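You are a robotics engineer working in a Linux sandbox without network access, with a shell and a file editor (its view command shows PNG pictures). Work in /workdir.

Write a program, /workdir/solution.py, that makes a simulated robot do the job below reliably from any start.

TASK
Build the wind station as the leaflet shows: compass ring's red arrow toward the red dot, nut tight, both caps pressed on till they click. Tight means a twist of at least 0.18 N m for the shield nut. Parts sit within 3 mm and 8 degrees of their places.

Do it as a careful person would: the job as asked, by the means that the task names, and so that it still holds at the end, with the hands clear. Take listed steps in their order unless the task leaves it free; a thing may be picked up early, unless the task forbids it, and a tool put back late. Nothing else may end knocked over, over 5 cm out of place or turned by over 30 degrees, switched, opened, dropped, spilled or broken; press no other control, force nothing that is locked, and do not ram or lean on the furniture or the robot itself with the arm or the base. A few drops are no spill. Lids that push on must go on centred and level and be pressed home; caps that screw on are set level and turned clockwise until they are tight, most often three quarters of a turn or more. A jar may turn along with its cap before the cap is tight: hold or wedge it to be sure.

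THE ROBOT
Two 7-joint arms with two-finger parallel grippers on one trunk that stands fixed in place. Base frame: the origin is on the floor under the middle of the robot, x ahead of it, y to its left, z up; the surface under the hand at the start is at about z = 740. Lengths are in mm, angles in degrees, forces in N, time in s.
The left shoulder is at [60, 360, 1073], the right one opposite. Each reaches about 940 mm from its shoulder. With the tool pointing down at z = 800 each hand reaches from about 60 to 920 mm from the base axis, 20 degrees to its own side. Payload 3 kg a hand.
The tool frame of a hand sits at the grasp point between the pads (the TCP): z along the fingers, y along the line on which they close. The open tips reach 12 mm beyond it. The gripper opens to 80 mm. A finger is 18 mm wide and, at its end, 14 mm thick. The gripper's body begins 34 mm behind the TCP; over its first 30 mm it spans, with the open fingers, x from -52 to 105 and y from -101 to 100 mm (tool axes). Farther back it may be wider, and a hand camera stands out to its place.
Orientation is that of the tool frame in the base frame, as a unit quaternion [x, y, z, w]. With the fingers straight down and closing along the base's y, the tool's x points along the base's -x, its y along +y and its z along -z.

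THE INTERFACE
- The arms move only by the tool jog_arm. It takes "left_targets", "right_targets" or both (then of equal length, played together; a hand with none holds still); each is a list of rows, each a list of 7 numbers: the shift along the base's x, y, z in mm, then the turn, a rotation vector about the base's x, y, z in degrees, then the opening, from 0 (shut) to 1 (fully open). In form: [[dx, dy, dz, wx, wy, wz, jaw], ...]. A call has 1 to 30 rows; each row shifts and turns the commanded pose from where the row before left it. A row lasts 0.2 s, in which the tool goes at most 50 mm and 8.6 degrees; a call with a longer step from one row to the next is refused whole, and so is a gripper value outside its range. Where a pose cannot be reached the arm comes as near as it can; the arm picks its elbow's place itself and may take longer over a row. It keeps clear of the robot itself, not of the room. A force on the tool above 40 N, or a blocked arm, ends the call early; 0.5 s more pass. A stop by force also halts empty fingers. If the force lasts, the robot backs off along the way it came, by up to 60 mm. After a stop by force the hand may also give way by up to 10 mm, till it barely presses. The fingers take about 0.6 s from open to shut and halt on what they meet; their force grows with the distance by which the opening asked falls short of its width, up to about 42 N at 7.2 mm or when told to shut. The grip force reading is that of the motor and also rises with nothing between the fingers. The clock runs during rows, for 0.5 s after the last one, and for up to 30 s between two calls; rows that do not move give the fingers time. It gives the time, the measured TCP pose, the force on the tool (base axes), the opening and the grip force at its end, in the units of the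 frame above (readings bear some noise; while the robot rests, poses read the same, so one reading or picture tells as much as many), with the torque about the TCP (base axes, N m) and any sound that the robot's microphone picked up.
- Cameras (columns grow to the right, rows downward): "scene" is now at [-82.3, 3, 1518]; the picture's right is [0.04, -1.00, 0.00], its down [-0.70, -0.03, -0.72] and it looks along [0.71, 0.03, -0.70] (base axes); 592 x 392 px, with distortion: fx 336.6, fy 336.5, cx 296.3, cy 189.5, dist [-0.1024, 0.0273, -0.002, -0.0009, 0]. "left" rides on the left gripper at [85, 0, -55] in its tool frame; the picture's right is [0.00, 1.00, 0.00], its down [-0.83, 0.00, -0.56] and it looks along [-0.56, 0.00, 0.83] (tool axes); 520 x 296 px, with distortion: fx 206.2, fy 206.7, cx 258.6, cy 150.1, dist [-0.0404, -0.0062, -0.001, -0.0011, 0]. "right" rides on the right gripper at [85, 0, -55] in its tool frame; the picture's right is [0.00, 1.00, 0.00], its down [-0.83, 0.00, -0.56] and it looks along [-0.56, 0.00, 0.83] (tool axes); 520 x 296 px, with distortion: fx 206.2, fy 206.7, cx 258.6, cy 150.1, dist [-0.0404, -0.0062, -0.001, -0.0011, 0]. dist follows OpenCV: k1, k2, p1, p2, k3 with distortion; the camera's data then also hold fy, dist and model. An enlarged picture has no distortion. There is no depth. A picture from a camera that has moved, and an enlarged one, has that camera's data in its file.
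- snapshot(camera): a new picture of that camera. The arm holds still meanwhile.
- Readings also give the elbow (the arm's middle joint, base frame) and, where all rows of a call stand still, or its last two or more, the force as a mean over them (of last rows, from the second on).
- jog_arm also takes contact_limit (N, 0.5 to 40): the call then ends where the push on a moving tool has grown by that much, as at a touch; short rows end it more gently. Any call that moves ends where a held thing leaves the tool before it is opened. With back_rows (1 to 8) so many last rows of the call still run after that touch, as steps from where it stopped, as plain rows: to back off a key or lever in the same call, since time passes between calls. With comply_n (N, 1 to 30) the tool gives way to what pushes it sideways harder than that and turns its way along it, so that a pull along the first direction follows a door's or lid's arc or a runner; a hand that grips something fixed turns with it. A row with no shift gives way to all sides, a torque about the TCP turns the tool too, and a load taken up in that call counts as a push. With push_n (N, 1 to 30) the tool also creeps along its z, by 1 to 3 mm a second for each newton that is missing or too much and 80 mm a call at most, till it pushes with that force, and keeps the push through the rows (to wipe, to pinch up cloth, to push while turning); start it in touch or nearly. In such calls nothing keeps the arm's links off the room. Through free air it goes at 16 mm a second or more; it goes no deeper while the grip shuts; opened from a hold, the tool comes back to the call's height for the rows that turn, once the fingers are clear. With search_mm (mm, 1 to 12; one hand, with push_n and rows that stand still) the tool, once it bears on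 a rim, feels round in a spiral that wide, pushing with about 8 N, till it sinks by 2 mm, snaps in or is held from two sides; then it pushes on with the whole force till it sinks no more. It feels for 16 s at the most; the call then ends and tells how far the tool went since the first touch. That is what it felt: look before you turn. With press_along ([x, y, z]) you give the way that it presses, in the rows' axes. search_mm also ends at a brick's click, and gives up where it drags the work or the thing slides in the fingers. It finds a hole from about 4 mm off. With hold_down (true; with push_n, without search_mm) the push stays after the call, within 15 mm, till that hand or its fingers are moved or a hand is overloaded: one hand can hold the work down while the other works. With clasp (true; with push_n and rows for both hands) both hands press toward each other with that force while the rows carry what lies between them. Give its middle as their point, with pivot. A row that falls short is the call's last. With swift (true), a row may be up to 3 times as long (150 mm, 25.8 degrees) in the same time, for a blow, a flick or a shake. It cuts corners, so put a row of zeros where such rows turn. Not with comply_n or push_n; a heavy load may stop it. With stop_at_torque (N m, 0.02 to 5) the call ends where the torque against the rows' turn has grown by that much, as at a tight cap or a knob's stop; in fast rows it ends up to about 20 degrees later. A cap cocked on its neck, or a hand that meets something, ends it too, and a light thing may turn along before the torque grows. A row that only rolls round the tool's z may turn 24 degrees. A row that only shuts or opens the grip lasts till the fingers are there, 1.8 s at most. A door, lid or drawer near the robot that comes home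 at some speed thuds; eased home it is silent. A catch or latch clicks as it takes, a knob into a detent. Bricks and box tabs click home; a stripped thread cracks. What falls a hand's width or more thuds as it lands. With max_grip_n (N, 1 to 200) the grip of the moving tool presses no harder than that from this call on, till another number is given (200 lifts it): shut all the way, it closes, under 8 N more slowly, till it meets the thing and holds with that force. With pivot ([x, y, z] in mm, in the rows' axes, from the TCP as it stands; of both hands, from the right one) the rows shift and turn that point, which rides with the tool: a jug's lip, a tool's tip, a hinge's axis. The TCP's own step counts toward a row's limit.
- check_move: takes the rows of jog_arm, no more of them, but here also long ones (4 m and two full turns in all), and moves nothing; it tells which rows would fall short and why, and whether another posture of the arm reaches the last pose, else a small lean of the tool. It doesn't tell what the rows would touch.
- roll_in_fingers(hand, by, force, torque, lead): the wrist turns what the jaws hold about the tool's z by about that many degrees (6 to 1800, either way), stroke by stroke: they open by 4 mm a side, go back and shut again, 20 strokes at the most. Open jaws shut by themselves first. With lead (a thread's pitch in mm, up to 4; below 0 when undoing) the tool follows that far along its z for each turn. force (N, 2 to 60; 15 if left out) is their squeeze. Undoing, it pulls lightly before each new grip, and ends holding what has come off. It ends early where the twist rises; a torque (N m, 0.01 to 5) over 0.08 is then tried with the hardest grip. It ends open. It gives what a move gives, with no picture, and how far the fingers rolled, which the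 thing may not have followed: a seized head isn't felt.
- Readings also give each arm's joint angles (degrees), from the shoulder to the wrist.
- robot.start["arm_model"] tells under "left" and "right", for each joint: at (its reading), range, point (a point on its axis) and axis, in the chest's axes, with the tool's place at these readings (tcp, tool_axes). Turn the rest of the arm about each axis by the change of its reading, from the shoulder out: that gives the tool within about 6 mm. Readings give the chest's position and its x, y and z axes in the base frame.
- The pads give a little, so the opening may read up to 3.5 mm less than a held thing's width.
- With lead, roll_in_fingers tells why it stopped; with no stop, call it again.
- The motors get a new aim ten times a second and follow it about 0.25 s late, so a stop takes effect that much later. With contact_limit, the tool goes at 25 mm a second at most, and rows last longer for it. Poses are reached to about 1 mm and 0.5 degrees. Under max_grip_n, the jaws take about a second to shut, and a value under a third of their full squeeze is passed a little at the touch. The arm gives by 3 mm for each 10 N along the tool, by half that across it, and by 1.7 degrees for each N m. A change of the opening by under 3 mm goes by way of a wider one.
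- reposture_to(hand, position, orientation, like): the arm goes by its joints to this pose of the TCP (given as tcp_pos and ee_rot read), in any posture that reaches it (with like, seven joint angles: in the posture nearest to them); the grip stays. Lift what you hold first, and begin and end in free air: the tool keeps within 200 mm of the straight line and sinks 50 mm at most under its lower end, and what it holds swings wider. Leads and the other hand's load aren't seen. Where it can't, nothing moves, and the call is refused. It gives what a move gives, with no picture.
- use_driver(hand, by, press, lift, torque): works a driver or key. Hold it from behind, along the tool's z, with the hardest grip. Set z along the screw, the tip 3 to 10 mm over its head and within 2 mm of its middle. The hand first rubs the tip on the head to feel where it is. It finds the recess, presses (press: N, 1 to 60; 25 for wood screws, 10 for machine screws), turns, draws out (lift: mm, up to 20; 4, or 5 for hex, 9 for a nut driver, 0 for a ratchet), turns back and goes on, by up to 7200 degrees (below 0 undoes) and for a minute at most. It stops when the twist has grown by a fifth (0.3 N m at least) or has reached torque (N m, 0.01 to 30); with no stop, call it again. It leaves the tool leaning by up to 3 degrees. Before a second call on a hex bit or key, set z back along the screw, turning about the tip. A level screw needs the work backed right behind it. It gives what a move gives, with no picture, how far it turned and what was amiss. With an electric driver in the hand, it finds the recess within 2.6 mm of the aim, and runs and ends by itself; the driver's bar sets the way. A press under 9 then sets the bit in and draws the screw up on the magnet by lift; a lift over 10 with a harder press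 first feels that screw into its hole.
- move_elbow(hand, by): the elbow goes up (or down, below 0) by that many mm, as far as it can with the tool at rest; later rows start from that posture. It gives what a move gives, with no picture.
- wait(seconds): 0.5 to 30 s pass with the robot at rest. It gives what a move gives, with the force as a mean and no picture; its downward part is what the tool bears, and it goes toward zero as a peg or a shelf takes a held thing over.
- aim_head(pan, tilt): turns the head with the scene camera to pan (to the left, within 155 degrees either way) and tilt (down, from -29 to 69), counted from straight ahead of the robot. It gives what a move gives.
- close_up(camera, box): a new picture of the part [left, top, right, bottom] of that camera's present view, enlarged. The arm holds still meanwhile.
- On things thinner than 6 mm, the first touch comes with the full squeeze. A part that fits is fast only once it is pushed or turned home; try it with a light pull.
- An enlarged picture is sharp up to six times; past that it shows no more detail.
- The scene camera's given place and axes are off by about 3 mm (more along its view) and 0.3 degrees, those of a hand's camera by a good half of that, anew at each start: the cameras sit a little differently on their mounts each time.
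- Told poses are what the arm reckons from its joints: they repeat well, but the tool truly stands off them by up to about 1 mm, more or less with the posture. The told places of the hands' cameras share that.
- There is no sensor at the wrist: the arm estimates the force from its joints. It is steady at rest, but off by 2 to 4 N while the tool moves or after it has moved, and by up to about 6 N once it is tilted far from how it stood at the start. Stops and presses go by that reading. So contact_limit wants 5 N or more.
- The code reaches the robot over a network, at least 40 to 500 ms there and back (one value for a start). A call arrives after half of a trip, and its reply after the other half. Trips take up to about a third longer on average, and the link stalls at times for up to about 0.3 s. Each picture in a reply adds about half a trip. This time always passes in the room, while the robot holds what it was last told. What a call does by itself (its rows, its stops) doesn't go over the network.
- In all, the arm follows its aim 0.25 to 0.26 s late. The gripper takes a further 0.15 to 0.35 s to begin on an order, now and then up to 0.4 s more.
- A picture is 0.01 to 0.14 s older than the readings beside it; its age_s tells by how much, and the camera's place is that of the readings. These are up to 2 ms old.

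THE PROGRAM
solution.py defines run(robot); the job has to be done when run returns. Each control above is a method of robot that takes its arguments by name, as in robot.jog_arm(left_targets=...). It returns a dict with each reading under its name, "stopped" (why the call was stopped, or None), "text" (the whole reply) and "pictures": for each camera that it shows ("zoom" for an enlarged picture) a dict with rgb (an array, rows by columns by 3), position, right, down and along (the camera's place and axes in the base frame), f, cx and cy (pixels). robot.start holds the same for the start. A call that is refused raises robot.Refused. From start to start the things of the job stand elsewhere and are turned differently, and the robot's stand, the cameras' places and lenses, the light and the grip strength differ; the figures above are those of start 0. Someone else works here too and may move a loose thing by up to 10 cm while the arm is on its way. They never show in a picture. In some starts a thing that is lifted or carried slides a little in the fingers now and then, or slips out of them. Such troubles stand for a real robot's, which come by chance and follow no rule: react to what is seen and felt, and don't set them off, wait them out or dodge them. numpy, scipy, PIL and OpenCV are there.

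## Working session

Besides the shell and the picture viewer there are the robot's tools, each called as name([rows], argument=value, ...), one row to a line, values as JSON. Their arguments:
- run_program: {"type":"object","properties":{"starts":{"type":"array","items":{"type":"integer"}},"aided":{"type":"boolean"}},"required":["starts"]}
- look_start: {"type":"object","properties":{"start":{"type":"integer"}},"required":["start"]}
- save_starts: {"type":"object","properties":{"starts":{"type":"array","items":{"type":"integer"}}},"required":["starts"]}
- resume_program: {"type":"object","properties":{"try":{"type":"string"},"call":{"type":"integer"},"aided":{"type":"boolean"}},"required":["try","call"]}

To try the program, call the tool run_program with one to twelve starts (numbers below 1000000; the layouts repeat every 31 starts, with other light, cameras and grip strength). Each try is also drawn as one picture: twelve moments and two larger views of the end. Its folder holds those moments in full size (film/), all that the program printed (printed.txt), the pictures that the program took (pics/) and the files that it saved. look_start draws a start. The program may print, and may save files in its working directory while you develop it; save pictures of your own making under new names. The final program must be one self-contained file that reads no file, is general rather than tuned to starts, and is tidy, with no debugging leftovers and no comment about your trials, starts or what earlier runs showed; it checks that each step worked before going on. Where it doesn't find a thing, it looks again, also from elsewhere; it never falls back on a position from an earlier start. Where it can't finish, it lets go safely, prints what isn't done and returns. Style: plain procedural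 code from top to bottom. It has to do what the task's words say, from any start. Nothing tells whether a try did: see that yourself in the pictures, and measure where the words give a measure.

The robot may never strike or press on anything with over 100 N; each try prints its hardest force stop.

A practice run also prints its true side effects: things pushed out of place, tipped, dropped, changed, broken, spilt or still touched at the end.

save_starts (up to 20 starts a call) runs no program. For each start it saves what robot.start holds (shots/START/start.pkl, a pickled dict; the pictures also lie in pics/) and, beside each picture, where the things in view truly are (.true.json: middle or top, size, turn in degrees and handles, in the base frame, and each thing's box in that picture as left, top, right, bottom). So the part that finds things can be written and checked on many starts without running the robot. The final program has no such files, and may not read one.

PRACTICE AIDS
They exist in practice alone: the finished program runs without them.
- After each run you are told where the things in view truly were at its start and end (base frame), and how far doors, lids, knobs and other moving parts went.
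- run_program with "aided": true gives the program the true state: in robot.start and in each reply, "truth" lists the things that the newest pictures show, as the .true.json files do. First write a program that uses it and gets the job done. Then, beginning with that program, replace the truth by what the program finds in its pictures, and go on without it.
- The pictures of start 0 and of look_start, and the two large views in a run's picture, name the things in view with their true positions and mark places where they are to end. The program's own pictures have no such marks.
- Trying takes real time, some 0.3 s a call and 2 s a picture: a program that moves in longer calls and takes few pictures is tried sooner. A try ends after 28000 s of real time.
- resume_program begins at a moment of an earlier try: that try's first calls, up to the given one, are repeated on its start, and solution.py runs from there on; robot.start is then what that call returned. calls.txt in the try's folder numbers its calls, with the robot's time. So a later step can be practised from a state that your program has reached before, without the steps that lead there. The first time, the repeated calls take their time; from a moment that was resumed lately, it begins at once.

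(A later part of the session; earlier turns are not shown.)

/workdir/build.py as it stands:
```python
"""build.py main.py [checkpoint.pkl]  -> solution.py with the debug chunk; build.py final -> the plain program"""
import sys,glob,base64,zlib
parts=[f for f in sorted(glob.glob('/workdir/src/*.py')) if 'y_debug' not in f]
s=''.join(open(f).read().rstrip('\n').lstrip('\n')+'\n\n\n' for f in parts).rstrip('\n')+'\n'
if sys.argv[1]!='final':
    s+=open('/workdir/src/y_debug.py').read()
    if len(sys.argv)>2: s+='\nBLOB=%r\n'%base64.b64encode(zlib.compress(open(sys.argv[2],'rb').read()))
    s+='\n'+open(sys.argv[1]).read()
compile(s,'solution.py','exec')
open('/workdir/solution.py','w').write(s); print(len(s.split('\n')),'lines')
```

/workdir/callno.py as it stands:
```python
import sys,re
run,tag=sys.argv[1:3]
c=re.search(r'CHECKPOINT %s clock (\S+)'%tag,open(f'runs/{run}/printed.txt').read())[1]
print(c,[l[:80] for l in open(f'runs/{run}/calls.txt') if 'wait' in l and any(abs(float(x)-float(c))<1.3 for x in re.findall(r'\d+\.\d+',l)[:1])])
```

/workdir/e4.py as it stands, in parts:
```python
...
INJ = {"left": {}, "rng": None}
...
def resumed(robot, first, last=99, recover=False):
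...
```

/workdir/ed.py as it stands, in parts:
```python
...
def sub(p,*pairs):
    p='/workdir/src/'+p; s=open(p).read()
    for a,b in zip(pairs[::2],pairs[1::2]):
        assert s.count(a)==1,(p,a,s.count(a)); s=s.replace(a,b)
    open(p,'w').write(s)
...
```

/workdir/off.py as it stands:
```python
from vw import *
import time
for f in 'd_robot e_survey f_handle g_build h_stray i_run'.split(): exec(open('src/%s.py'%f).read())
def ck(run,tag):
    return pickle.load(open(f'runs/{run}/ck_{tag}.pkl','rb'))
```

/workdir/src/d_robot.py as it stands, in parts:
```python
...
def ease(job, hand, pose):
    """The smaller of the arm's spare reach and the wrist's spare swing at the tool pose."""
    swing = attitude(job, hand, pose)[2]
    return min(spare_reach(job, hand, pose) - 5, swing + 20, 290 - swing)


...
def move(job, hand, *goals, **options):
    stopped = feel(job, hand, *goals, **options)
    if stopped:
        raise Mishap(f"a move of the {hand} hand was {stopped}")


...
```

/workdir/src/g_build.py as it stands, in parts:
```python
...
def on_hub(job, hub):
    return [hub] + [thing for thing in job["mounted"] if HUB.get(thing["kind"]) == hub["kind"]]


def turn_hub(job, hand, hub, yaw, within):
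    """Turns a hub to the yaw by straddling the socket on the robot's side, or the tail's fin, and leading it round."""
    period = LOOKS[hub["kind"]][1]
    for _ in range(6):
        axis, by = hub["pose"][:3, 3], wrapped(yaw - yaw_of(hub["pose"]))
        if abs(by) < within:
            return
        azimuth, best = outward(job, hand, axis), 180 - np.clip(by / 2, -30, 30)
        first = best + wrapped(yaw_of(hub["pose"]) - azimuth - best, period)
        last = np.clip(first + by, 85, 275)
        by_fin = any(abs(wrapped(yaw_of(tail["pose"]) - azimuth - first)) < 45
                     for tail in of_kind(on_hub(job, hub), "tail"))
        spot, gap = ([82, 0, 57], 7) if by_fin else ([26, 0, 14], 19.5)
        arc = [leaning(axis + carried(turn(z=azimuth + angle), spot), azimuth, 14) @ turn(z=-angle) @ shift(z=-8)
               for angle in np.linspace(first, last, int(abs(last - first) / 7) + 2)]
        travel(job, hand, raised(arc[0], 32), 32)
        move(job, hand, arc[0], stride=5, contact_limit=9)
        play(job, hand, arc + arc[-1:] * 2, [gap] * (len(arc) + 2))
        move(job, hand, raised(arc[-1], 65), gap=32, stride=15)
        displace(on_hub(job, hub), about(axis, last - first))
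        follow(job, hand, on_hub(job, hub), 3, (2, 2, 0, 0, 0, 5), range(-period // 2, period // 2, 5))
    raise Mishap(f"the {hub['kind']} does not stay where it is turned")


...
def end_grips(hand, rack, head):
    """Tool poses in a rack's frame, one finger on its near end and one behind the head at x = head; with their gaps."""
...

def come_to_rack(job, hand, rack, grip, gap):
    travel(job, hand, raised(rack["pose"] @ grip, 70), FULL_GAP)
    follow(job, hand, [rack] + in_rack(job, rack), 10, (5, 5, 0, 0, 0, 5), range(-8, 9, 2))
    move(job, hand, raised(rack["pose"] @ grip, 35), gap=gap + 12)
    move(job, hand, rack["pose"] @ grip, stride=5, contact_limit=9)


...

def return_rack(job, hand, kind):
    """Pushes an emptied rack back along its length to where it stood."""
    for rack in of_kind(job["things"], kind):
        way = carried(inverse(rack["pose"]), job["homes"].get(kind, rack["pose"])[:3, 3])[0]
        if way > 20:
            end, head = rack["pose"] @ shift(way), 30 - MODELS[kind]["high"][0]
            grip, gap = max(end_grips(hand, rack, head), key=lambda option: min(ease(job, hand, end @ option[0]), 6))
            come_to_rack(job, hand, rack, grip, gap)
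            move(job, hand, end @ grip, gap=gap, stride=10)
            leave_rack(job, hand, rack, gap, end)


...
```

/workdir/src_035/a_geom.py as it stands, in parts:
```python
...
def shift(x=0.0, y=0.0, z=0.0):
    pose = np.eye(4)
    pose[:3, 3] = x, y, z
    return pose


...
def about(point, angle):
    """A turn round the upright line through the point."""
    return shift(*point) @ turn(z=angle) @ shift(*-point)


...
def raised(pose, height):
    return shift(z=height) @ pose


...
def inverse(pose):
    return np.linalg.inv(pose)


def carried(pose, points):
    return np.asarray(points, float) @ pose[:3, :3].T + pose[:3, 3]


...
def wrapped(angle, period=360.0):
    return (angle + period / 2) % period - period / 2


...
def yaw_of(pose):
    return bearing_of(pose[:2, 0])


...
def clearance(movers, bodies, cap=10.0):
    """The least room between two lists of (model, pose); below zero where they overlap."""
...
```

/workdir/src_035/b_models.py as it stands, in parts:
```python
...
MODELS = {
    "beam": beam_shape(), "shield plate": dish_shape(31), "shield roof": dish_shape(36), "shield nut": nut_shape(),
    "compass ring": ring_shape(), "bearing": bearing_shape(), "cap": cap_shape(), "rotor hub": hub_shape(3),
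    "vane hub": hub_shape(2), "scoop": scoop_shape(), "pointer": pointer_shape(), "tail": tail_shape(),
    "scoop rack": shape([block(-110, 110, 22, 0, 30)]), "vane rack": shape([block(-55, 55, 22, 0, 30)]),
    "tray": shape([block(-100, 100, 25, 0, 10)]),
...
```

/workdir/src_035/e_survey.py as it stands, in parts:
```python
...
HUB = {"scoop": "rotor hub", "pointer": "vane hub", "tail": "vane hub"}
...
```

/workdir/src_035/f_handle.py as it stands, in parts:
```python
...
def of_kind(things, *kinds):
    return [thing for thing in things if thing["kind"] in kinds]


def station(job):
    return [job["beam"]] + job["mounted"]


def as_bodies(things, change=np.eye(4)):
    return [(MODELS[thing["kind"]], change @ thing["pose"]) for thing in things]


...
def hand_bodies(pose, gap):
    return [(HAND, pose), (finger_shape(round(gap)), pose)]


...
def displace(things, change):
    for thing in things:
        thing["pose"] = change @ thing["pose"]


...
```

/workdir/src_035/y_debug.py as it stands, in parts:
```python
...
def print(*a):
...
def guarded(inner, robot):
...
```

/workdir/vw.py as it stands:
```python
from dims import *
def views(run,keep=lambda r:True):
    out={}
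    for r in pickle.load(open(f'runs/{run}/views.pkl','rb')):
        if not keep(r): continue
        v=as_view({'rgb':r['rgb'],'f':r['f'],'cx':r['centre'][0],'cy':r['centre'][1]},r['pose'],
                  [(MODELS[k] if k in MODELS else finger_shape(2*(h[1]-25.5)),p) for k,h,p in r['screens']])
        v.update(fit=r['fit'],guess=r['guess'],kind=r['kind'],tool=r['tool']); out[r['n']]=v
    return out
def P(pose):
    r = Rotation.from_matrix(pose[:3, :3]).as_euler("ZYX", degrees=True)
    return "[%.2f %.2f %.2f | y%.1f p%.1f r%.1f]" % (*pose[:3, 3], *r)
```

```bash
cd /workdir && cat > rr.py <<'EOF'
from off import *
import glob, os
for d in sorted(glob.glob('runs/03[346]_start*')):
    run = os.path.basename(d); out = [run]
    for tag, hand, kind, arm, yaw, period in (('22','left','scoop rack','scoop',0,120), ('23','right','vane rack','pointer',180,360)):
        job = ck(run, tag)
        job = job.get('job', job)
        for rack in of_kind(job['things'], kind):
            way = carried(inverse(rack["pose"]), job["homes"].get(kind, rack["pose"])[:3, 3])[0]
            if way <= 20: out.append('   --      '); continue
            end, head = rack["pose"] @ shift(way), 30 - MODELS[kind]["high"][0]
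            grip, gap = max(end_grips(hand, rack, head), key=lambda option: min(ease(job, hand, end @ option[0]), 6))
            res = []
            for k in range(2):
                path = [rack['pose'] @ shift(w) @ grip for w in np.linspace(0, way, 12)]
                path += [raised(path[-1], h) for h in (20, 40, 70)] + [raised(path[0], h) for h in (20, 40, 70)]
                res.append(min(clearance(hand_bodies(p, gap + 12), as_bodies(station(job)), 40) for p in path))
                a = of_kind(job['mounted'], arm)[0]; hub, = of_kind(job['mounted'], HUB[arm])
                by = wrapped(yaw_of(job["beam"]["pose"]) + yaw - yaw_of(a["pose"]), period)
                displace(on_hub(job, hub), about(hub['pose'][:3,3], by))
            out.append('%5.1f %5.1f' % tuple(res))
    print(' | '.join(out))
EOF
python3 rr.py
```

```text
033_start155 |  40.0  40.0 |  17.0 -25.6
033_start156 |    --       |  40.0  16.9
033_start157 |    --       |  40.0  23.2
033_start158 |  40.0  40.0 |  20.0 -25.7
033_start159 |  40.0  40.0 |  40.0  40.0
033_start160 |    --       |    --      
033_start161 |    --       |  32.9 -21.0
033_start162 |  13.0  39.3 |  36.3  -9.2
033_start163 |  40.0  40.0 |    --      
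033_start164 |    --       |  40.0  -2.8
033_start165 |  40.0  40.0 |  40.0   2.4
033_start166 |    --       |    --      
034_start186 |  40.0  40.0 |  17.9 -25.9
034_start187 |    --       |  40.0  17.9
034_start188 |    --       |  40.0  19.9
034_start189 |  40.0  40.0 |  19.5 -25.6
034_start190 |  40.0  40.0 |  40.0  40.0
034_start191 |    --       |    --      
034_start192 |    --       |  34.4 -17.8
034_start193 |  14.1  40.0 |  34.1 -11.8
034_start194 |  40.0  40.0 |    --      
034_start195 |    --       |    --      
034_start196 |  40.0  40.0 |  40.0  -0.8
034_start197 |    --       |    --      
036_start43 | -11.8  -6.2 |    --      
036_start44 |   7.4  25.7 |  20.3 -24.2
036_start45 |  40.0  40.0 |  35.5 -13.4
036_start46 |  18.0  20.2 |  40.0  26.5
036_start47 |  31.3  40.0 |  10.0 -12.3
036_start48 |  40.0  40.0 |  25.8 -23.9
036_start49 |  -2.5  -7.5 |    --      
036_start50 |    --       |  40.0  40.0
036_start51 |    --       |  35.3 -17.9
036_start52 |  16.1  40.0 |    --      
036_start53 |    --       |  40.0  35.8
036_start54 |    --       |  40.0  40.0
```

```bash
cd /workdir && cp -r src src_036 && cat ed.py && grep -n "def clearance" -A22 src/a_geom.py src/c_fit.py | head -50; tail -20 e4.py
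```

```text
import re
def sub(p,*pairs):
    p='/workdir/src/'+p; s=open(p).read()
    for a,b in zip(pairs[::2],pairs[1::2]):
        assert s.count(a)==1,(p,a,s.count(a)); s=s.replace(a,b)
    open(p,'w').write(s)
def put(name,text):
    """replaces the top-level function of this name, wherever it is"""
    import glob
    for p in sorted(glob.glob('/workdir/src/[a-x]_*.py')):
        s=open(p).read(); m=re.search(r'^def %s\(.*?(?=^\n\n\S|\Z)'%name,s,re.S|re.M)
        if m:
            t=text.strip('\n')+'\n' if text.strip() else ''
            open(p,'w').write(re.sub(r'\n{4,}','\n\n\n',s[:m.start()]+t+s[m.end():])); return
    raise KeyError(name)
src/a_geom.py:168:def clearance(movers, bodies, cap=10.0):
src/a_geom.py-169-    """The least room between two lists of (model, pose); below zero where they overlap."""
src/a_geom.py-170-    for mover, place in movers:
src/a_geom.py-171-        for model, pose in bodies:
src/a_geom.py-172-            apart = length(carried(place, mover["middle"]) - carried(pose, model["middle"]))
src/a_geom.py-173-            if apart < mover["radius"] + model["radius"] + cap:
src/a_geom.py-174-                relative = inverse(pose) @ place
src/a_geom.py-175-                cap = min(cap, distance_to(model, carried(relative, mover["skin"]), max(cap, 0)),
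src/a_geom.py-176-                          distance_to(mover, carried(inverse(relative), model["skin"]), max(cap, 0)))
src/a_geom.py-177-    return cap
            play(job, hand, poses + poses[-1:] * 3, [0] * len(poses) + [w] * 3)
            set_gap(job, hand, w)
            set_gap(job, hand, 0)
            raise Mishap("INJ")
        move = dropping
    return real_line_up(job, seat, top, hub)
def resumed(robot, first, last=99, recover=False):
    global TRIES
    TRIES = INJ.get("tries", 3)
    job = restored(robot, BLOB)
    DBG["step"] = first - 1
    if recover:
        let_go(job)
        survey(job)
    for step in (STEPS + TIDYING)[first - 1:last]:
        attempt(job, *step)
    let_go(job)
def run(robot):
    INJ.update(left={}, rng=np.random.default_rng(3), least=7, tries=4)
    guarded(lambda r: resumed(r, 5, 6, True), robot)
```

```bash
cd /workdir && cat > /tmp/p.py <<'EOF'
import sys; sys.path.insert(0,'/workdir')
from ed import *
sub('g_build.py',
'''    for _ in range(6):
        axis, by = hub''','''    for overshoot in range(1, 7):
        axis, by = hub''',
'last = np.clip(first + by, 85, 275)','last = np.clip(first + by + np.sign(by) * overshoot, 85, 275)',
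'''def return_rack(job, hand, kind):''','''def make_way(job, hand, bodies):
    """Turns the hubs by the least that takes their arms clear of the bodies."""
    for hub in of_kind(job["mounted"], *HUB.values()):
        arms, axis = on_hub(job, hub), hub["pose"][:3, 3]
        by = max(sorted(range(-60, 61, 10), key=abs),
                 key=lambda angle: clearance(bodies, as_bodies(arms, about(axis, angle)), 6))
        turn_hub(job, hand, hub, yaw_of(hub["pose"]) + by, 6)


def return_rack(job, hand, kind):''',
'''            come_to_rack(job, hand, rack, grip, gap)
            move(job, hand, end @ grip, gap=gap, stride=10)
''','''            tools = [rack["pose"] @ shift(x, 0, z) @ grip for x in np.linspace(0, way, 12) for z in (0, 35)]
            make_way(job, hand, [body for tool in tools for body in hand_bodies(tool, gap + 12)])
            come_to_rack(job, hand, rack, grip, gap)
            move(job, hand, end @ grip, gap=gap, stride=10)
''')
EOF
python3 /tmp/p.py; cat > rr2.py <<'EOF'
from off import *
import glob, os
for run in ['036_start43','036_start49','036_start44','036_start47']:
    for tag, hand, kind in (('22','left','scoop rack'),('23','right','vane rack')):
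        job = ck(run, tag); job = job.get('job', job)
        for rack in of_kind(job['things'], kind):
            way = carried(inverse(rack["pose"]), job["homes"].get(kind, rack["pose"])[:3, 3])[0]
            if way <= 20: continue
            end, head = rack["pose"] @ shift(way), 30 - MODELS[kind]["high"][0]
            grip, gap = max(end_grips(hand, rack, head), key=lambda option: min(ease(job, hand, end @ option[0]), 6))
            tools = [rack["pose"] @ shift(x, 0, z) @ grip for x in np.linspace(0, way, 12) for z in (0, 35)]
            bodies=[body for tool in tools for body in hand_bodies(tool, gap + 12)]
            for hub in of_kind(job["mounted"], *HUB.values()):
                t=time.time()
                arms, axis = on_hub(job, hub), hub["pose"][:3, 3]
                print(run, kind, hub['kind'], [round(float(clearance(bodies, as_bodies(arms, about(axis, a)), 6)),1) for a in range(-60,61,10)], round(time.time()-t,1))
EOF
python3 rr2.py; python3 callno.py 036_start43 22; python3 callno.py 036_start49 22; python3 callno.py 036_start47 22
```

```text
036_start43 scoop rack rotor hub [6.0, 6.0, 6.0, 6.0, -6.7, -11.5, -11.8, -12.5, -12.4, -12.2, -6.2, 0.3, 6.0] 0.0
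036_start43 scoop rack vane hub [6.0, 6.0, 6.0, 6.0, 6.0, 6.0, 6.0, 6.0, 6.0, 6.0, 6.0, 6.0, 6.0] 0.0
036_start49 scoop rack rotor hub [6.0, 6.0, 6.0, 6.0, 6.0, 6.0, -2.5, -10.9, -12.2, -12.5, -7.7, -0.6, 6.0] 0.0
036_start49 scoop rack vane hub [6.0, 6.0, 6.0, 6.0, 6.0, 6.0, 6.0, 6.0, 6.0, 6.0, 6.0, 6.0, 6.0] 0.0
036_start44 scoop rack rotor hub [6.0, 6.0, 6.0, 6.0, 6.0, 6.0, 6.0, 6.0, 6.0, 6.0, 6.0, 6.0, 6.0] 0.0
036_start44 scoop rack vane hub [6.0, 6.0, 6.0, 6.0, 6.0, 6.0, 6.0, 6.0, 6.0, 6.0, 6.0, 6.0, 6.0] 0.0
036_start44 vane rack rotor hub [6.0, 6.0, 6.0, 6.0, 6.0, 6.0, 6.0, 6.0, 6.0, 6.0, 6.0, 6.0, 6.0] 0.0
036_start44 vane rack vane hub [-3.5, 3.6, 6.0, 6.0, 6.0, 6.0, 6.0, 6.0, 1.0, -10.0, -11.8, -14.1, -21.9] 0.1
036_start47 scoop rack rotor hub [6.0, 6.0, 6.0, 6.0, 6.0, 6.0, 6.0, 6.0, 6.0, 6.0, 6.0, 6.0, 6.0] 0.0
036_start47 scoop rack vane hub [6.0, 6.0, 6.0, 6.0, 6.0, 6.0, 6.0, 6.0, 6.0, 6.0, 6.0, 6.0, 6.0] 0.0
036_start47 vane rack rotor hub [6.0, 6.0, 6.0, 6.0, 6.0, 6.0, 6.0, 6.0, 6.0, 6.0, 6.0, 6.0, 6.0] 0.0
036_start47 vane rack vane hub [6.0, 6.0, 6.0, 6.0, 6.0, 6.0, 6.0, -1.5, -3.1, -3.2, -8.8, -10.6, -10.4] 0.1
961.1 ['518 961.1 s wait\n']
960.7 ['473 960.7 s wait\n']
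966.6 ['494 966.6 s wait\n']
```

```bash
cd /workdir && python3 - <<'EOF'
s=open('e4.py').read()
i=s.index('def run(robot):')
s=s[:i]+'''def run(robot):
    INJ.update(left={}, rng=np.random.default_rng(3), least=7, tries=4)
    guarded(lambda r: resumed(r, 22, 25, False), robot)
'''
open('e4.py','w').write(s)
EOF
python3 build.py e4.py runs/036_start43/ck_22.pkl
```

```text
2216 lines
```

resume_program(try="036_start43", call=518)

```text
start 43: the program ran to its end; ended at 1053 s after 39 calls; force stops 0; side effects: none; picture: runs/037_start43/film.png
truly, at the start (base frame, mm): spindle bearing middle [649.0, 73.0, 753.0], turned -101.0 degrees; spindle bearing middle [639.0, 24.0, 753.0], turned -101.0 degrees; rotor hub middle [734.0, 225.0, 752.0], turned -73.0 degrees; wind scoop middle [823.0, 234.0, 775.0], turned 123.0 degrees; wind scoop middle [886.0, 274.0, 775.0], turned 123.0 degrees; wind scoop middle [949.0, 315.0, 775.0], turned 123.0 degrees; compass ring middle [635.0, -178.0, 745.0], turned -53.0 degrees; vane hub middle [614.0, -305.0, 752.0], turned -94.0 degrees; vane tail middle [820.0, -394.0, 785.0], turned -97.0 degrees; vane pointer middle [762.0, -374.0, 768.0], turned -97.0 degrees; shield plate middle [729.0, 72.0, 751.0], turned -89.0 degrees; shield plate middle [727.0, -41.0, 751.0], turned -93.0 degrees; shield plate middle [725.0, -153.0, 751.0], turned -93.0 degrees; shield roof middle [682.0, -281.0, 751.0], turned -98.0 degrees; spindle cap middle [629.0, -25.0, 758.0], turned -101.0 degrees; spindle cap middle [619.0, -74.0, 758.0], turned -101.0 degrees
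truly, at the end (base frame, mm): spindle bearing middle [830.0, 102.0, 809.0], turned -105.0 degrees; spindle bearing middle [829.0, -168.0, 809.0], turned -123.0 degrees; rotor hub middle [834.0, 104.0, 825.0], turned 29.0 degrees; wind scoop middle [823.0, 45.0, 836.0], turned -91.0 degrees; wind scoop middle [882.0, 124.0, 836.0], turned 29.0 degrees; wind scoop middle [784.0, 136.0, 836.0], turned 149.0 degrees; compass ring middle [829.0, -168.0, 783.0], turned 90.0 degrees; vane hub middle [829.0, -168.0, 825.0], turned -91.0 degrees; vane tail middle [829.0, -227.0, 846.0], turned -91.0 degrees; vane pointer middle [830.0, -122.0, 829.0], turned 89.0 degrees; shield plate middle [829.0, -33.0, 812.0], turned -104.0 degrees; shield plate middle [830.0, -33.0, 794.0], turned -93.0 degrees; shield plate middle [830.0, -33.0, 776.0], turned -93.0 degrees; shield roof middle [829.0, -33.0, 830.0], turned -84.0 degrees; spindle cap middle [830.0, 102.0, 846.0], turned -87.0 degrees; spindle cap middle [829.0, -168.0, 846.0], turned -117.0 degrees
24e-17]} 
 1052.8 r wai [480.3, -499.5, 979.7] F[-0.2, -1.1, -0.3] T[-0.06, 0.08, 0.03] w46.5 g0 q[-18, -10, -1, 145, 0, 45, -128] {'seconds': 0.5} 
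CHECKPOINT end clock 1052.8




























































































































































































































































































































































































































































































































































































































































































































































































































































































































































































































































































































































































































































































































































































































































































































































































































































































































































































































































































































































































































































































































































































































































































































































































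 TROUBLES None step 25
```

```bash
cd /workdir && grep -E "STEP|FIT|Trouble" runs/037_start43/printed.txt | cut -c1-150; python3 build.py e4.py runs/036_start47/ck_22.pkl
```

```text
STEP 22 return_rack ['left', 'scoop rack']
   FIT 1 rotor hub 0.62 [832.06 103.62 811.10 | y-162.2 p0.0 r0.0] d=[2.8, 0.8, 0.0, 0.0, 0.0, -1.1] none
   FIT 2 scoop rack 0.94 [682.45 165.54 740.00 | y26.4 p0.0 r0.0] d=[-0.0, 0.1, 0.0, 0.0, 0.0, -0.1] none
   FIT 3 scoop rack 0.95 [885.60 267.58 740.00 | y26.8 p0.0 r0.0] d=[-0.4, 0.7, 0.0, 0.0, 0.0, 0.3] none
STEP 23 return_rack ['right', 'vane rack']
STEP 24 align_hub ['left', 'scoop', 0, 120]
   FIT 4 rotor hub 0.47 [832.07 101.42 811.10 | y143.3 p0.0 r0.0] d=[0.0, -2.2, 0.0, 0.0, 0.0, -5.5] none
   FIT 5 rotor hub 0.67 [831.51 101.09 811.10 | y148.9 p0.0 r0.0] d=[-0.6, -0.3, 0.0, 0.0, 0.0, -3.0] none
STEP 25 align_hub ['right', 'pointer', 180, 360]
   FIT 6 vane hub 0.60 [829.03 -165.03 811.10 | y89.5 p0.0 r0.0] d=[1.2, 2.0, 0.0, 0.0, 0.0, -1.3] none
2216 lines
```

resume_program(try="036_start47", call=494)

```text
start 47: the program ran to its end; ended at 1047 s after 38 calls; force stops 0; side effects: none; picture: runs/038_start47/film.png
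truly, at the start (base frame, mm): spindle bearing middle [598.0, 41.0, 753.0], turned -85.0 degrees; spindle bearing middle [602.0, -9.0, 753.0], turned -85.0 degrees; rotor hub middle [622.0, 146.0, 752.0], turned -78.0 degrees; wind scoop middle [722.0, 288.0, 775.0], turned 104.0 degrees; wind scoop middle [794.0, 306.0, 775.0], turned 104.0 degrees; wind scoop middle [867.0, 325.0, 775.0], turned 104.0 degrees; compass ring middle [628.0, -201.0, 745.0], turned -52.0 degrees; vane hub middle [630.0, -301.0, 752.0], turned -94.0 degrees; vane tail middle [849.0, -358.0, 785.0], turned -124.0 degrees; vane pointer middle [806.0, -315.0, 768.0], turned -124.0 degrees; shield plate middle [725.0, 101.0, 751.0], turned -67.0 degrees; shield plate middle [688.0, -35.0, 751.0], turned -84.0 degrees; shield plate middle [726.0, -127.0, 751.0], turned -83.0 degrees; shield roof middle [703.0, -309.0, 751.0], turned -97.0 degrees; spindle cap middle [606.0, -59.0, 758.0], turned -85.0 degrees; spindle cap middle [611.0, -109.0, 758.0], turned -85.0 degrees
truly, at the end (base frame, mm): spindle bearing middle [829.0, 105.0, 809.0], turned -75.0 degrees; spindle bearing middle [830.0, -166.0, 809.0], turned -121.0 degrees; rotor hub middle [833.0, 107.0, 825.0], turned 27.0 degrees; wind scoop middle [882.0, 125.0, 836.0], turned 27.0 degrees; wind scoop middle [819.0, 48.0, 836.0], turned -93.0 degrees; wind scoop middle [784.0, 140.0, 836.0], turned 147.0 degrees; compass ring middle [830.0, -165.0, 783.0], turned 90.0 degrees; vane hub middle [830.0, -166.0, 825.0], turned -89.0 degrees; vane tail middle [831.0, -224.0, 846.0], turned -89.0 degrees; vane pointer middle [829.0, -119.0, 829.0], turned 91.0 degrees; shield plate middle [829.0, -30.0, 812.0], turned -82.0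 degrees; shield plate middle [829.0, -30.0, 794.0], turned -84.0 degrees; shield plate middle [829.0, -30.0, 776.0], turned -83.0 degrees; shield roof middle [829.0, -30.0, 830.0], turned -82.0 degrees; spindle cap middle [828.0, 105.0, 846.0], turned -71.0 degrees; spindle cap middle [830.0, -165.0, 846.0], turned -40.0 degrees
624e-17]} 
 1047.2 r wai [479.8, -499.7, 980.2] F[0.7, 1.4, -1.6] T[-0.13, 0.12, -0.08] w46.0 g0 q[-18, -10, -1, 145, 0, 45, -128] {'seconds': 0.5} 
CHECKPOINT end clock 1047.2



































































































































































































































































































































































































































































































































































































































































































































































































































































































































































































































































































































































































































































































































































































































































































































































































































































































































































































































































































































































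
























































































































































































































































































































































































































 TROUBLES None step 25
```

```bash
cd /workdir && grep -E "STEP|FIT|Trouble" runs/038_start47/printed.txt | cut -c1-150; python3 build.py final && python3 lint.py; cp -r src src_039; sed -n 1,40p solution.py; grep -nE "#" solution.py | grep -v "# ---" | cut -c1-150; grep -nE "open\(|pickle|import " solution.py
```

```text
STEP 22 return_rack ['left', 'scoop rack']
   FIT 1 scoop rack 0.93 [742.48 260.59 740.00 | y14.2 p0.0 r0.0] d=[0.6, -0.0, 0.0, 0.0, 0.0, -0.0] none
   FIT 2 scoop rack 0.86 [799.05 274.72 740.00 | y14.0 p0.0 r0.0] d=[0.8, -0.2, 0.0, 0.0, 0.0, -0.2] none
STEP 23 return_rack ['right', 'vane rack']
   FIT 3 vane rack 0.89 [795.67 -279.57 740.00 | y-34.4 p0.0 r0.0] d=[0.1, -0.3, 0.0, 0.0, 0.0, 0.1] none
   FIT 4 vane rack 0.92 [844.94 -313.64 740.00 | y-34.6 p0.0 r0.0] d=[0.8, -1.0, 0.0, 0.0, 0.0, -0.1] none
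STEP 24 align_hub ['left', 'scoop', 0, 120]
   FIT 5 rotor hub 0.64 [829.29 104.62 813.83 | y147.1 p0.0 r0.0] d=[-0.3, -0.8, 0.0, 0.0, 0.0, -3.8] none
STEP 25 align_hub ['right', 'pointer', 180, 360]
   FIT 6 vane hub 0.64 [831.05 -165.64 813.83 | y90.7 p0.0 r0.0] d=[0.3, -0.8, 0.0, 0.0, 0.0, -0.2] none
1960 lines
unused globals: ['run']
"""Builds the wind station in the order of the leaflet.

Every part has a small model made of convex solids. The head camera finds the parts by colour, the hand
cameras fit the models' edges to close-ups, and the hands lean outward so that they reach the far posts.
Lengths are in mm, angles in degrees, poses are 4 x 4 matrices in the base frame.
"""
import functools
import itertools

import cv2
import numpy as np
from scipy.spatial import ConvexHull
from scipy.spatial.transform import Rotation

TABLE, TABLE_FRONT = 740.0, 550.0


class Mishap(Exception):
    """A step did not go as it should have."""


# ---------------------------------------------------------------- poses

def shift(x=0.0, y=0.0, z=0.0):
    pose = np.eye(4)
    pose[:3, 3] = x, y, z
    return pose


def turn(x=0.0, y=0.0, z=0.0):
    pose = np.eye(4)
    pose[:3, :3] = cv2.Rodrigues(np.radians([x, y, z]))[0]
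    return pose


def about(point, angle):
    """A turn round the upright line through the point."""
    return shift(*point) @ turn(z=angle) @ shift(*-point)


673:# Ranges of log(red / green), log(blue / green) and log(brightness), each relative to the table top.
687:# For each kind: its colours and the turn after which it looks the same again (0 for a round thing).
943:# The grips of each kind in order of choice: the point of it (x, z) that the fingertips pinch, its width there,
944:# the hand's leans in order of choice, and the turns about its axis at which it can be gripped.
1247:# How far a rack may be shifted outward and twisted before it is slid along its length, in order of choice.
1406:# The colours that a kind may show, besides its own, on sides that are turned up only when it has fallen.
1518:# For each kind: pairs of opposite points by which it can be held in any position, in order of choice.
1818:# For each kind: the height of its seat over the table, and by how much it is higher when it meets its pin or socket.
7:import functools
8:import itertools
10:import cv2
11:import numpy as np
12:from scipy.spatial import ConvexHull
13:from scipy.spatial.transform import Rotation
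```

```bash
cd /workdir && cat src/h_stray.py
```

```text
# ---------------------------------------------------------------- finding a part that has fallen

# The colours that a kind may show, besides its own, on sides that are turned up only when it has fallen.
SHADES = {"bearing": ("steel",), "shield nut": ("dark",), "rotor hub": ("dark",), "vane hub": ("navy",),
          "pointer": ("navy",), "tail": ("navy",)}
LOOKOUTS = [("right", 860, -170), ("left", 860, 130), ("right", 660, -300), ("left", 660, 300)]


def shades_mask(view, kind):
    return colour_mask(view, LOOKS[kind][0] + SHADES.get(kind, ()))


def look_down(job, hand, place, spot, margin):
    """A close-up of the spot, from as near to over the place as the arm gets without folding up or stretching."""
    shoulder = job["shoulder"][hand][:2]
    line = place[:2] - shoulder
    for reach in np.arange(max(length(line), 570), 0, -8):
        pose = leaning([*shoulder + reach * line / length(line), TABLE + 170], outward(job, hand, spot), 34)
        if spare_reach(job, hand, pose) > 15:
            break
    travel(job, hand, pose, FULL_GAP)
    view = close_up(job, hand, [spot], margin)
    return tinted(view, balanced(view))


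def odd_spots(job, view, kind):
    """Where the view shows a patch of the kind's colour and size that no known thing accounts for; likeliest first."""
    supports = of_kind(job["things"], *HOLDER.values()) + [job["beam"]]
    posts = shape(MODELS["beam"]["solids"][1:]), job["beam"]["pose"]
    own = colour_mask(view, LOOKS[kind][0]) > widened(covered(view, obstacles(job, *supports) + [posts]), 4)
    shaded = shades_mask(view, kind) > widened(covered(view, obstacles(job)), 5)
    odd = np.float32(np.maximum(own, 0.5 * shaded) * (1 - widened(covered(view, view["screens"]), 8)))
    ground = np.mgrid[TABLE_FRONT - 20:1030:2, -650:650:2, TABLE + 14:TABLE + 15][..., 0].transpose(1, 2, 0)
    plan, radius = cv2.remap(odd, np.float32(project(view, ground)), None, cv2.INTER_LINEAR), MODELS[kind]["radius"]
    bumps, spots = cv2.GaussianBlur(plan, (0, 0), radius / 4) - cv2.GaussianBlur(plan, (0, 0), radius / 1.5), []
    while len(spots) < 3 and bumps.max() > 0.07:
        spots.append(ground.reshape(-1, 3)[bumps.argmax()])
        bumps[length(ground - spots[-1]) < radius + 20] = 0
    return spots


def rough_poses(model, period, view, maps, facing, slack):
    """For each side that the model may turn to the camera, the poses near facing that match the view best."""
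    offsets, poses = lattice(1.5 * slack, *28 * facing[:3, :2].T), []
    spins = [facing @ turn(z=angle) @ inverse(facing) for angle in range(0, 360, 8)]
    for polar in range(0, 181, 15):
        for azimuth in np.arange(0, max(period, 1), 20 / max(np.sin(np.radians(polar)), 0.05)):
            pose = facing @ turn(y=polar) @ turn(z=azimuth) @ shift(*-model["middle"])
            edges = visible_edges(model, pose, view, 3 * slack * pixels_per_mm(view, facing[:3, 3]))
            scores = np.array([edge_scores(view, maps, carried(spin, edges), offsets) for spin in spins])
            poses += [shift(*offsets[scores[k].argmax()]) @ spins[k] @ pose for k in scores.max(1).argsort()[-3:]]
    return poses


def locate(job, kind, views, spot):
    """Fits a part that may lie any way up to several views of a spot. Gives its pose, or None."""
    model, twins = MODELS[kind], as_bodies(of_kind(job["things"], kind))
    facing = shift(*spot) @ toward(spot - views[0]["pose"][:3, 3])
    slack, scale = 0.5 + model["radius"] / 45, pixels_per_mm(views[0], spot)
    maps = [edge_maps(view, slack * scale,
                      widened(np.uint8(shades_mask(view, kind) > widened(covered(view, twins), 10)), 6))
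            for view in views]
    poses = rough_poses(model, LOOKS[kind][1], views[0], maps[0], facing, slack)
    offsets, ranked = lattice(1.5 * slack, *(facing[:3, :3] * [slack, slack, 30]).T), []
    for pose in poses:
        scores = sum(edge_scores(view, layers, visible_edges(model, pose, view, 2 * slack * scale), offsets)
                     for view, layers in zip(views, maps))
        ranked.append((scores.max(), shift(*offsets[scores.argmax()]) @ pose))
    views, fits = [dict(view, screens=view["screens"] + screens_near(job, spot)) for view in views], [(0.35, None)]
    for _, pose in sorted(ranked, key=lambda entry: -entry[0])[:16]:
        for reach in (2 * slack, 1.0):
            pose, support = refine(model, pose, views, (5, 5, 5, 15, 15, 15), reach)
        if clearance([(model, pose)], as_bodies(station(job)) + twins + [TABLE_TOP]) > -3.5:
            floats = clearance([(model, pose)], obstacles(job) + [TABLE_TOP]) > 2.5
            evidence = (support - 0.4) * np.sqrt(len(visible_edges(model, pose, views[0])[0])) / (1 + floats)
            fits.append((evidence, raised(pose, max(TABLE - lowest([(model, pose)]), 0))))
    return max(fits, key=lambda fit: fit[0])[1]


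def examine(job, kind, spot):
    """Looks at a spot from three sides. Adds the part to the known things, and tells whether it lies there."""
    hand = "left" if spot[1] > 0 else "right"
    places = carried(shift(*spot) @ turn(z=outward(job, hand, spot)), [[-110, 0, 0], [-30, 110, 0], [-30, -110, 0]])
    pose = locate(job, kind, [look_down(job, hand, place, spot, MODELS[kind]["radius"] + 28) for place in places], spot)
    if pose is not None:
        job["things"].append({"kind": kind, "pose": pose, "doubted": True})
    return pose is not None


def find_stray(job, kind, overview):
    """Examines the odd spots of the overview, then those that the hands' cameras find, till a part turns up."""
    for hand, x, y in [(None, 0, 0)] + LOOKOUTS:
        view = look_down(job, hand, [x - 40, y], np.array([x, y, TABLE]), 300) if hand else overview
        if any(examine(job, kind, spot) for spot in odd_spots(job, view, kind)):
            return


# ---------------------------------------------------------------- taking it up and turning it over

MEETING = (680.0, 0.0, TABLE + 260)
NARROW = 9.0


def across(radius, z, frame=np.eye(4)):
    points = carried(frame, circle(radius, z, 24))
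    return list(zip(points[:12], points[12:]))


def hub_pinches(arms):
    pairs = [(SOCKET_X, -8.35, 9), (SOCKET_X, 8.35, 9)], [(SOCKET_X, 0, 0), (SOCKET_X, 0, SOCKET_Z)]
    return ([carried(turn(z=angle), pair) for pair in pairs for angle in range(0, 360, 360 // arms)]
            + [((0, 0, 0), (0, 0, 23.9))] + across(9.35, 19.5))


# For each kind: pairs of opposite points by which it can be held in any position, in order of choice.
PLUG = [((-4, 0, -12), (4, 0, -12)), ((0, 0, -PEG), (0, 0, 11)), ((0, -6.4, 5.5), (0, 6.4, 5.5)),
        ((0, -4, -12), (0, 4, -12))]
PINCHES = {
    "shield plate": across(9.5, 17) + across(31, 1.5), "shield roof": across(9.5, 17) + across(36, 1.5),
    "shield nut": across(14.7, 10) + [((0, 0, 0), (0, 0, 16))], "compass ring": across(29, 3),
    "bearing": across(11, 2) + [((0, 0, 0), (0, 0, 7))], "cap": across(10.5, 3) + [((0, 0, 0), (0, 0, 15.7))],
    "rotor hub": hub_pinches(3), "vane hub": hub_pinches(2),
    "scoop": PLUG + across(20.85, 3, CUP_AXIS),
    "pointer": PLUG + across(5.8, 29, NOSE_AXIS) + [((-6.4, 0, 5.5), (48.5, 0, 5.5))],
    "tail": PLUG + [((55, -1.5, 18), (55, 1.5, 18)), ((54, 0, 0.4), (54, 0, 44.4)), ((-6.4, 0, 8), (62.6, 0, 5))],
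}


def all_holds(job, hand, part, seat):
    """The ways to hold a part. Each names the hands in which it suits: to mount an arm, or to stand up another part."""
    kind = part["kind"]
    if kind in HUB:
        ways = [dict(plan, suits=[hand]) for plan in grip_plans(job, hand, part, seat) if plan["at seat"] > 7]
    else:
        ways = [{"grip": grip_pose(point, angle, lean), "width": width, "suits": list(SIDE)}
                for point, width, _, turns in GRIPS[kind] for lean in (15, 30, 0) for angle in turns]
    ways = [dict(way, pinch=PINCH, rank=0) for way in ways]
    body = [(MODELS[kind], np.eye(4))]
    for rank, pair in enumerate(np.array(PINCHES[kind])):
        for (first, second), angle in itertools.product((pair, pair[::-1]), ANY):
            grip = shift(*pair.mean(0)) @ toward(second - first) @ turn(x=90) @ turn(y=angle) @ shift(z=-6)
            width = length(second - first)
            if clearance(hand_bodies(grip, width + 3) + hand_bodies(grip @ shift(z=-18), width + 8), body, 1) > 0:
                ways.append({"grip": grip, "width": width, "suits": [], "pinch": np.array([0, 0, 6.0]),
                             "rank": rank / len(PINCHES[kind])})
    return ways


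def times_tried(job, pose):
    """How often a hand has already come to the present part at about this pose."""
    return sum(length(step_between(pose, spent) / [1, 1, 1, 3, 3, 3]) < 12 for spent in job["spent"])


def ways_to_lift(job, part, ways):
    """The tool poses within reach that pinch a lying part, also a little askew, as (cost, hand, way, pose)."""
    options = []
    for way in ways:
        exact = part["pose"] @ way["grip"] @ shift(*way["pinch"])
        roll = np.degrees(np.arctan2(exact[2, 1], -exact[2, 2]))
        if tilt_of(exact) < 120 or abs(roll) > 40:
            continue
        for level, swivel, lift in itertools.product({0, round(roll / 2), round(roll)}, (0, 12, -12), (0, 1.5, 3, -3)):
            pose = nudged(exact @ turn(x=level), [0, 0, lift, 0, 0, swivel]) @ shift(*-way["pinch"])
            touches = carried(inverse(pose) @ exact, [[0, way["width"] / 2, 0], [0, -way["width"] / 2, 0]])
            askew = np.hypot(level, swivel)
            if askew > 22 or touches[:, 2].max() > 9.5:
                continue
            cost = askew / 8 + max(touches[:, 2].max() - 8, 0) + 2 * way["rank"] + (180 - tilt_of(pose)) / 45
            cost += 10 * times_tried(job, pose)
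            options += [(cost + 4 * (hand not in way["suits"]), hand, way, pose) for hand in SIDE
                        if min(ease(job, hand, pose), ease(job, hand, pose @ shift(z=-45))) > 4]
    return sorted(options, key=lambda option: option[0])


def swept(pose, gap):
    """The room that a hand needs to come up to the pose along its fingers."""
    return [body for back in (0, 20, 45) for body in hand_bodies(pose @ shift(z=-back), gap)]


def meeting(job, grips):
    """A pose of the part at which both hands reach their grips on it; or None."""
    between, middle = (grips["right"] - grips["left"])[:3, 2], (grips["right"] + grips["left"])[:3, 3] / 2
    poses = [shift(*MEETING) @ turn(y=angle) @ turn(x=-90) @ inverse(toward(between)) @ shift(*-middle)
             for angle in ANY]
    comfort = [min(min(120 - abs(attitude(job, hand, pose @ grip)[2] - 190), spare_reach(job, hand, pose @ grip),
                       40 + 150 * (pose @ grip)[:3, 2] @ [0.5, 0, -0.87]) for hand, grip in grips.items())
               for pose in poses]
    return poses[np.argmax(comfort)] if max(comfort) > 0 else None


def plan_pass(job, hand, grip, width, ways):
    """A way that suits the other hand, with its fingers across those of this one, and the part's pose for that."""
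    giving, best = hand_bodies(grip, width) + swept(grip, width + NARROW), (1.0, None, None)
    for way in ways:
        relative = inverse(grip) @ way["grip"]
        if OTHER[hand] in way["suits"] and relative[2, 2] < 0.1 and abs(relative[1, 1]) < 0.3 and best[0] < 5:
            taking = hand_bodies(way["grip"], way["width"]) + swept(way["grip"], opening_for(way["width"]))
            room, pose = clearance(taking, giving, 5), meeting(job, {hand: grip, OTHER[hand]: way["grip"]})
            if room > best[0] and pose is not None:
                best = room, way, pose
    return best[1:]


def choose_lift(job, part, ways, bodies):
    """The cheapest way to lift the part that keeps the hand off the table and the bodies: (hand, way, pose) or None."""
    least, best, passes = np.inf, None, {}
    for cost, hand, way, pose in ways_to_lift(job, part, ways):
        moving = swept(pose, way["width"] + NARROW)
        room = clearance(moving, bodies, min(2 * (lowest(moving) - TABLE - 1.2), 4)) if cost < least else 0
        if room > 0.5:
            if hand not in way["suits"] and (hand, id(way)) not in passes:
                passes[hand, id(way)] = plan_pass(job, hand, way["grip"], way["width"], ways)[0]
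            cost += 4 - room + 7 * (passes.get((hand, id(way)), way) is None)
            if cost < least:
                least, best = cost, (hand, way, pose)
    return best


def sight_load(job, hand, play_of_turn):
    """Finds the load, which may have turned by that much in the fingers, with this hand's camera. Gives its pose."""
    load = job["load"]
    model, holder = MODELS[load["kind"]], tool_pose(job, load["hand"])
    view = close_up(job, hand, carried(holder @ load["held"], model["corners"]), 10)
    view["screens"] += hand_bodies(holder, job["now"][load["hand"] + "_width"]) * (hand != load["hand"])
    poses = [inverse(view["tool"]) @ holder @ turn(*angles) @ load["held"]
             for angles in lattice(6, *play_of_turn * np.eye(3))]
    pose, support = search(model, poses, in_tool_frame(view), 8, (3, 3, 3, 6, 6, 6), tries=12)
    if support < 0.33 or not holds(job, load):
        raise Mishap(f"the {load['kind']} does not sit in the fingers as it should")
    return view["tool"] @ pose


def hand_over(job, way, pose):
    """Holds the load out at the pose, and takes it in that way with the other hand."""
    load = job["load"]
    giver, taker = load["hand"], OTHER[load["hand"]]
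    move(job, giver, at_level(job["aim"][giver], MEETING[2]))
    travel(job, giver, pose @ inverse(load["held"]))
    near = pose @ way["grip"] @ shift(z=-65)
    move(job, taker, shift(y=90 * SIDE[taker]) @ near, near, gap=FULL_GAP)
    pose = sight_load(job, taker, 6)
    move(job, taker, pose @ way["grip"] @ shift(z=-45))
    grasp(job, taker, dict(load, pose=pose), pose @ way["grip"], way["width"], opening_for(way["width"]))
    back = job["aim"][giver] @ shift(z=-65)
    move(job, giver, back, shift(y=90 * SIDE[giver]) @ back, gap=load["width"] + NARROW, stride=15)
    travel(job, taker, leaning([620, 300 * SIDE[taker], MEETING[2]], 40 * SIDE[taker], 15))
    job["load"]["held"] = inverse(tool_pose(job, taker)) @ sight_load(job, taker, 12)


def rough_holds(job, part):
    """The free tool poses that straddle some piece of a part, however askew, as (merit, hand, gap, pose)."""
    for solid, hand, lean, aside, roll in itertools.product(MODELS[part["kind"]]["solids"], SIDE, range(10, 60, 10),
                                                            range(-50, 51, 25), ANY):
        points = carried(part["pose"], solid)
        tool = leaning(points.mean(0), outward(job, hand, points[0]) + aside, lean) @ turn(z=roll) @ shift(z=-5)
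        gap = np.ptp(points @ tool[:3, 1]) + 7
        rise = max(TABLE + 2 - lowest(hand_bodies(tool, gap)), 0)
        tool = raised(tool, rise)
        if gap < 38 and rise < 6 and ease(job, hand, tool) > 2 and not times_tried(job, tool):
            room = clearance(swept(tool, gap), obstacles(job), 3)
            if room > 0.8:
                yield room - gap / 10 - lean / 40, hand, gap, tool


def plan_drag(job, part):
    """A rough hold on a part with the shift that draws it best into the open; or None."""
    bodies, x = obstacles(job, part), carried(part["pose"], MODELS[part["kind"]]["middle"])[0]
    options, plans = sorted(rough_holds(job, part), key=lambda option: -option[0])[:40], [(-np.inf, None)]
    for line in circle(1, 0, 16):
        free = [option[1:] for option in options]
        for way in np.arange(10, 151, 10)[:, None] * line:
            room = clearance(as_bodies([part], raised(shift(*way), 3)), bodies, 80)
            free = [(hand, gap, tool) for hand, gap, tool in free
                    if room > -4 and merit(job, hand, shift(*way) @ tool, gap, bodies) > 1]
            if free and length(way) > 15 and x + way[0] > TABLE_FRONT + 90:
                plans.append((room - max(x + way[0] - 720, 0) / 2, (*free[0], way)))
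    return max(plans, key=lambda plan: plan[0])[1]


def come_to_stray(job, hand, part, goal, gap):
    """Brings the open fingers near their goal at a lying part. Gives the goal as the camera sees it from there."""
    travel(job, hand, goal @ shift(z=-45), gap)
    job["spent"].append(goal)
    return at_level(follow(job, hand, [part], 4, (2, 2, 0.3, 0.3, 0.3, 0.3)) @ goal, goal[2, 3])


def make_room(job, part, ways):
    """Draws a part that no hand can lift into the open, or else slides away a rack that is in the hand's way."""
    drag = plan_drag(job, part)
    if drag:
        hand, gap, tool, way = drag
        move(job, hand, come_to_stray(job, hand, part, tool, gap), stride=5, contact_limit=9)
        set_gap(job, hand, 0, max_grip_n=15)
        feel(job, hand, shift(*way) @ job["aim"][hand], stride=5, contact_limit=7)
        return set_gap(job, hand, gap, max_grip_n=200)
    for hand, kind in (("left", "scoop rack"), ("right", "vane rack")):
        for rack in of_kind(job["things"], kind):
            group = [rack] + in_rack(job, rack)
            lift = choose_lift(job, part, ways, obstacles(job, *group))
            if lift:
                needed = swept(lift[2], opening_for(lift[1]["width"]))
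                return slide_rack(job, hand, rack, lambda change: clearance(as_bodies(group, change), needed) > 8)


def take_stray(job, hand, part, seat):
    """Lifts a part that lies anyhow, and passes it on if that helps. Tells whether it is then held as it suits."""
    ways = all_holds(job, hand, part, seat)
    lift = choose_lift(job, part, ways, obstacles(job))
    if not lift:
        make_room(job, part, ways)
        raise Mishap(f"the {part['kind']} lay where no hand could lift it")
    hand, way, goal = lift
    goal = come_to_stray(job, hand, part, goal, way["width"] + NARROW)
    grasp(job, hand, part, goal, way["width"], way["width"] + NARROW)
    move(job, hand, raised(job["aim"][hand], 10), raised(goal, 10) @ shift(z=-45), stride=6, contact_limit=12)
    askew = length(step_between(goal, part["pose"] @ way["grip"])[3:]) + 5
    held = job["load"]["held"] = inverse(tool_pose(job, hand)) @ sight_load(job, hand, (askew, 24, askew))
    if hand not in way["suits"]:
        way, pose = plan_pass(job, hand, inverse(held), way["width"], ways)
        if way:
            hand_over(job, way, pose)
    return bool(way)


# ---------------------------------------------------------------- looking at everything

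def find_base(job, view):
    """Finds the beam in the head camera's view; if it is new or has moved, measures it with a hand's camera."""
    old, pose, support = job["beam"] and job["beam"]["pose"], None, 0
    if job["beam"]:
        pose, support = search(MODELS["beam"], [old @ turn(z=angle) for angle in (0, -2, 2, -4, 4)],
                               dict(view, screens=as_bodies(job["mounted"])), 15, (4, 4, 0, 0, 0, 1))
        if support > 0.35 and length(step_between(old, pose) * [1, 1, 0, 0, 0, 2.4]) < 4:
            return
    if support <= 0.35:
        pose, support = find_beam(view)
    if support < 0.25:
        raise Mishap("the base is not in sight")
    if job["beam"]:
        displace(job["mounted"], pose @ inverse(old))
    job["beam"] = {"kind": "beam", "pose": pose}
    view["pose"] = measure_beam(job) @ view["pose"]
    job["fix"]["scene"] = inverse(job["mount"]["scene"]) @ view["pose"]


def find_hub(job, hub):
    """Finds how a hub is turned, however far it has swung."""
    hand, axis, group = "left" if hub["kind"] == "rotor hub" else "right", hub["pose"][:3, 3], on_hub(job, hub)
    view = look_down(job, hand, axis - [70, 0, 0], axis + [0, 0, 20], 90)
    pose, _ = search(assembly(as_bodies(group)), [hub["pose"] @ turn(z=angle) for angle in range(0, 360, 2)], view, 4,
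                     (2, 2, 0, 0, 0, 5), tries=8)
    displace(group, pose @ inverse(hub["pose"]))
    follow(job, hand, group, 3, (1, 1, 0, 0, 0, 5), range(-6, 7, 3))


def find_offered(job):
    """Looks whether the part that was last brought to a seat has stayed there, or is stuck on the way down to it."""
    offer = job["offered"]
    kind, period, seat = offer["kind"], LOOKS[offer["kind"]][1], offer["pose"]
    if kind in HUB:
        seat = of_kind(job["mounted"], HUB[kind])[0]["pose"] @ seat
    else:
        seat = job["beam"]["pose"] @ seat
    spot = raised(seat, offer["entry"] / 2)[:3, 3]
    views = [look_down(job, offer["hand"], spot + place, spot, 2 * MODELS[kind]["radius"])
             for place in ([-90, 0, 0], [-60, 80 * SIDE[offer["hand"]], 0])]
    views = [dict(view, screens=view["screens"] + screens_near(job, spot)) for view in views]
    turns = range(-9, 10, 3) if kind in HUB else range(0, max(period, 1), 5)
    poses = [raised(seat, height) @ turn(z=angle) for height in np.arange(-1, offer["entry"] + 4, 3) for angle in turns]
    spread = 2, 2, 4, 3, 3, 5 * (period > 0)
    pose, support = refine(MODELS[kind], search(MODELS[kind], poses, views[0], 2, spread, tries=8)[0], views, spread)
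    if support > 0.45 and kind != "cap" and sits_on(kind, pose, seat):
        take_as_mounted(job, {"kind": kind, "pose": shift(*seat[:3, 3]) @ turn(z=yaw_of(pose))})
    elif support > 0.45:
        return [{"kind": kind, "pose": pose, "doubted": True}]
    return []


def trusted(job, part):
    """Whether a sighting from afar will do: not where a grip has failed, nor at a new place for a lost part."""
    for old in of_kind(job["things"], part["kind"]):
        if length((old["pose"] - part["pose"])[:3, 3]) < 9:
            return not old["doubted"]
    return part["kind"] != job["lifted"]


def missing(things):
    return [kind for kind in KIT for _ in range(KIT[kind] - len(of_kind(things, kind)))]


def survey(job):
    """Parks the arms, and finds the station and all that is not mounted yet."""
    for hand in SIDE:
        park(job, hand)
    view = joined([close_up(job, "scene", [[x, y, TABLE]], 140) for x in (670, 920) for y in (350, -30, -410)])
    find_base(job, view)
    for hub in of_kind(job["mounted"], *HUB.values()):
        find_hub(job, hub)
    stuck = find_offered(job) if job["offered"] else []
    known = as_bodies(station(job) + stuck)
    holders = take_stock(view, ["scoop rack", "tray"], known)
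    holders += take_stock(view, ["vane rack"], known + as_bodies(holders))
    for holder in holders:
        holder["pose"] = holder["pose"] @ turn(z=180 * (abs(yaw_of(holder["pose"])) > 90))
    parts = take_stock(view, missing(job["mounted"] + stuck), known)
    job["things"] = [part for part in parts if trusted(job, part)] + stuck + holders
    for part in without(parts, *job["things"]):
        examine(job, part["kind"], carried(part["pose"], MODELS[part["kind"]]["middle"]))
    for kind in missing(job["mounted"] + job["things"]):
        find_stray(job, kind, view)
```

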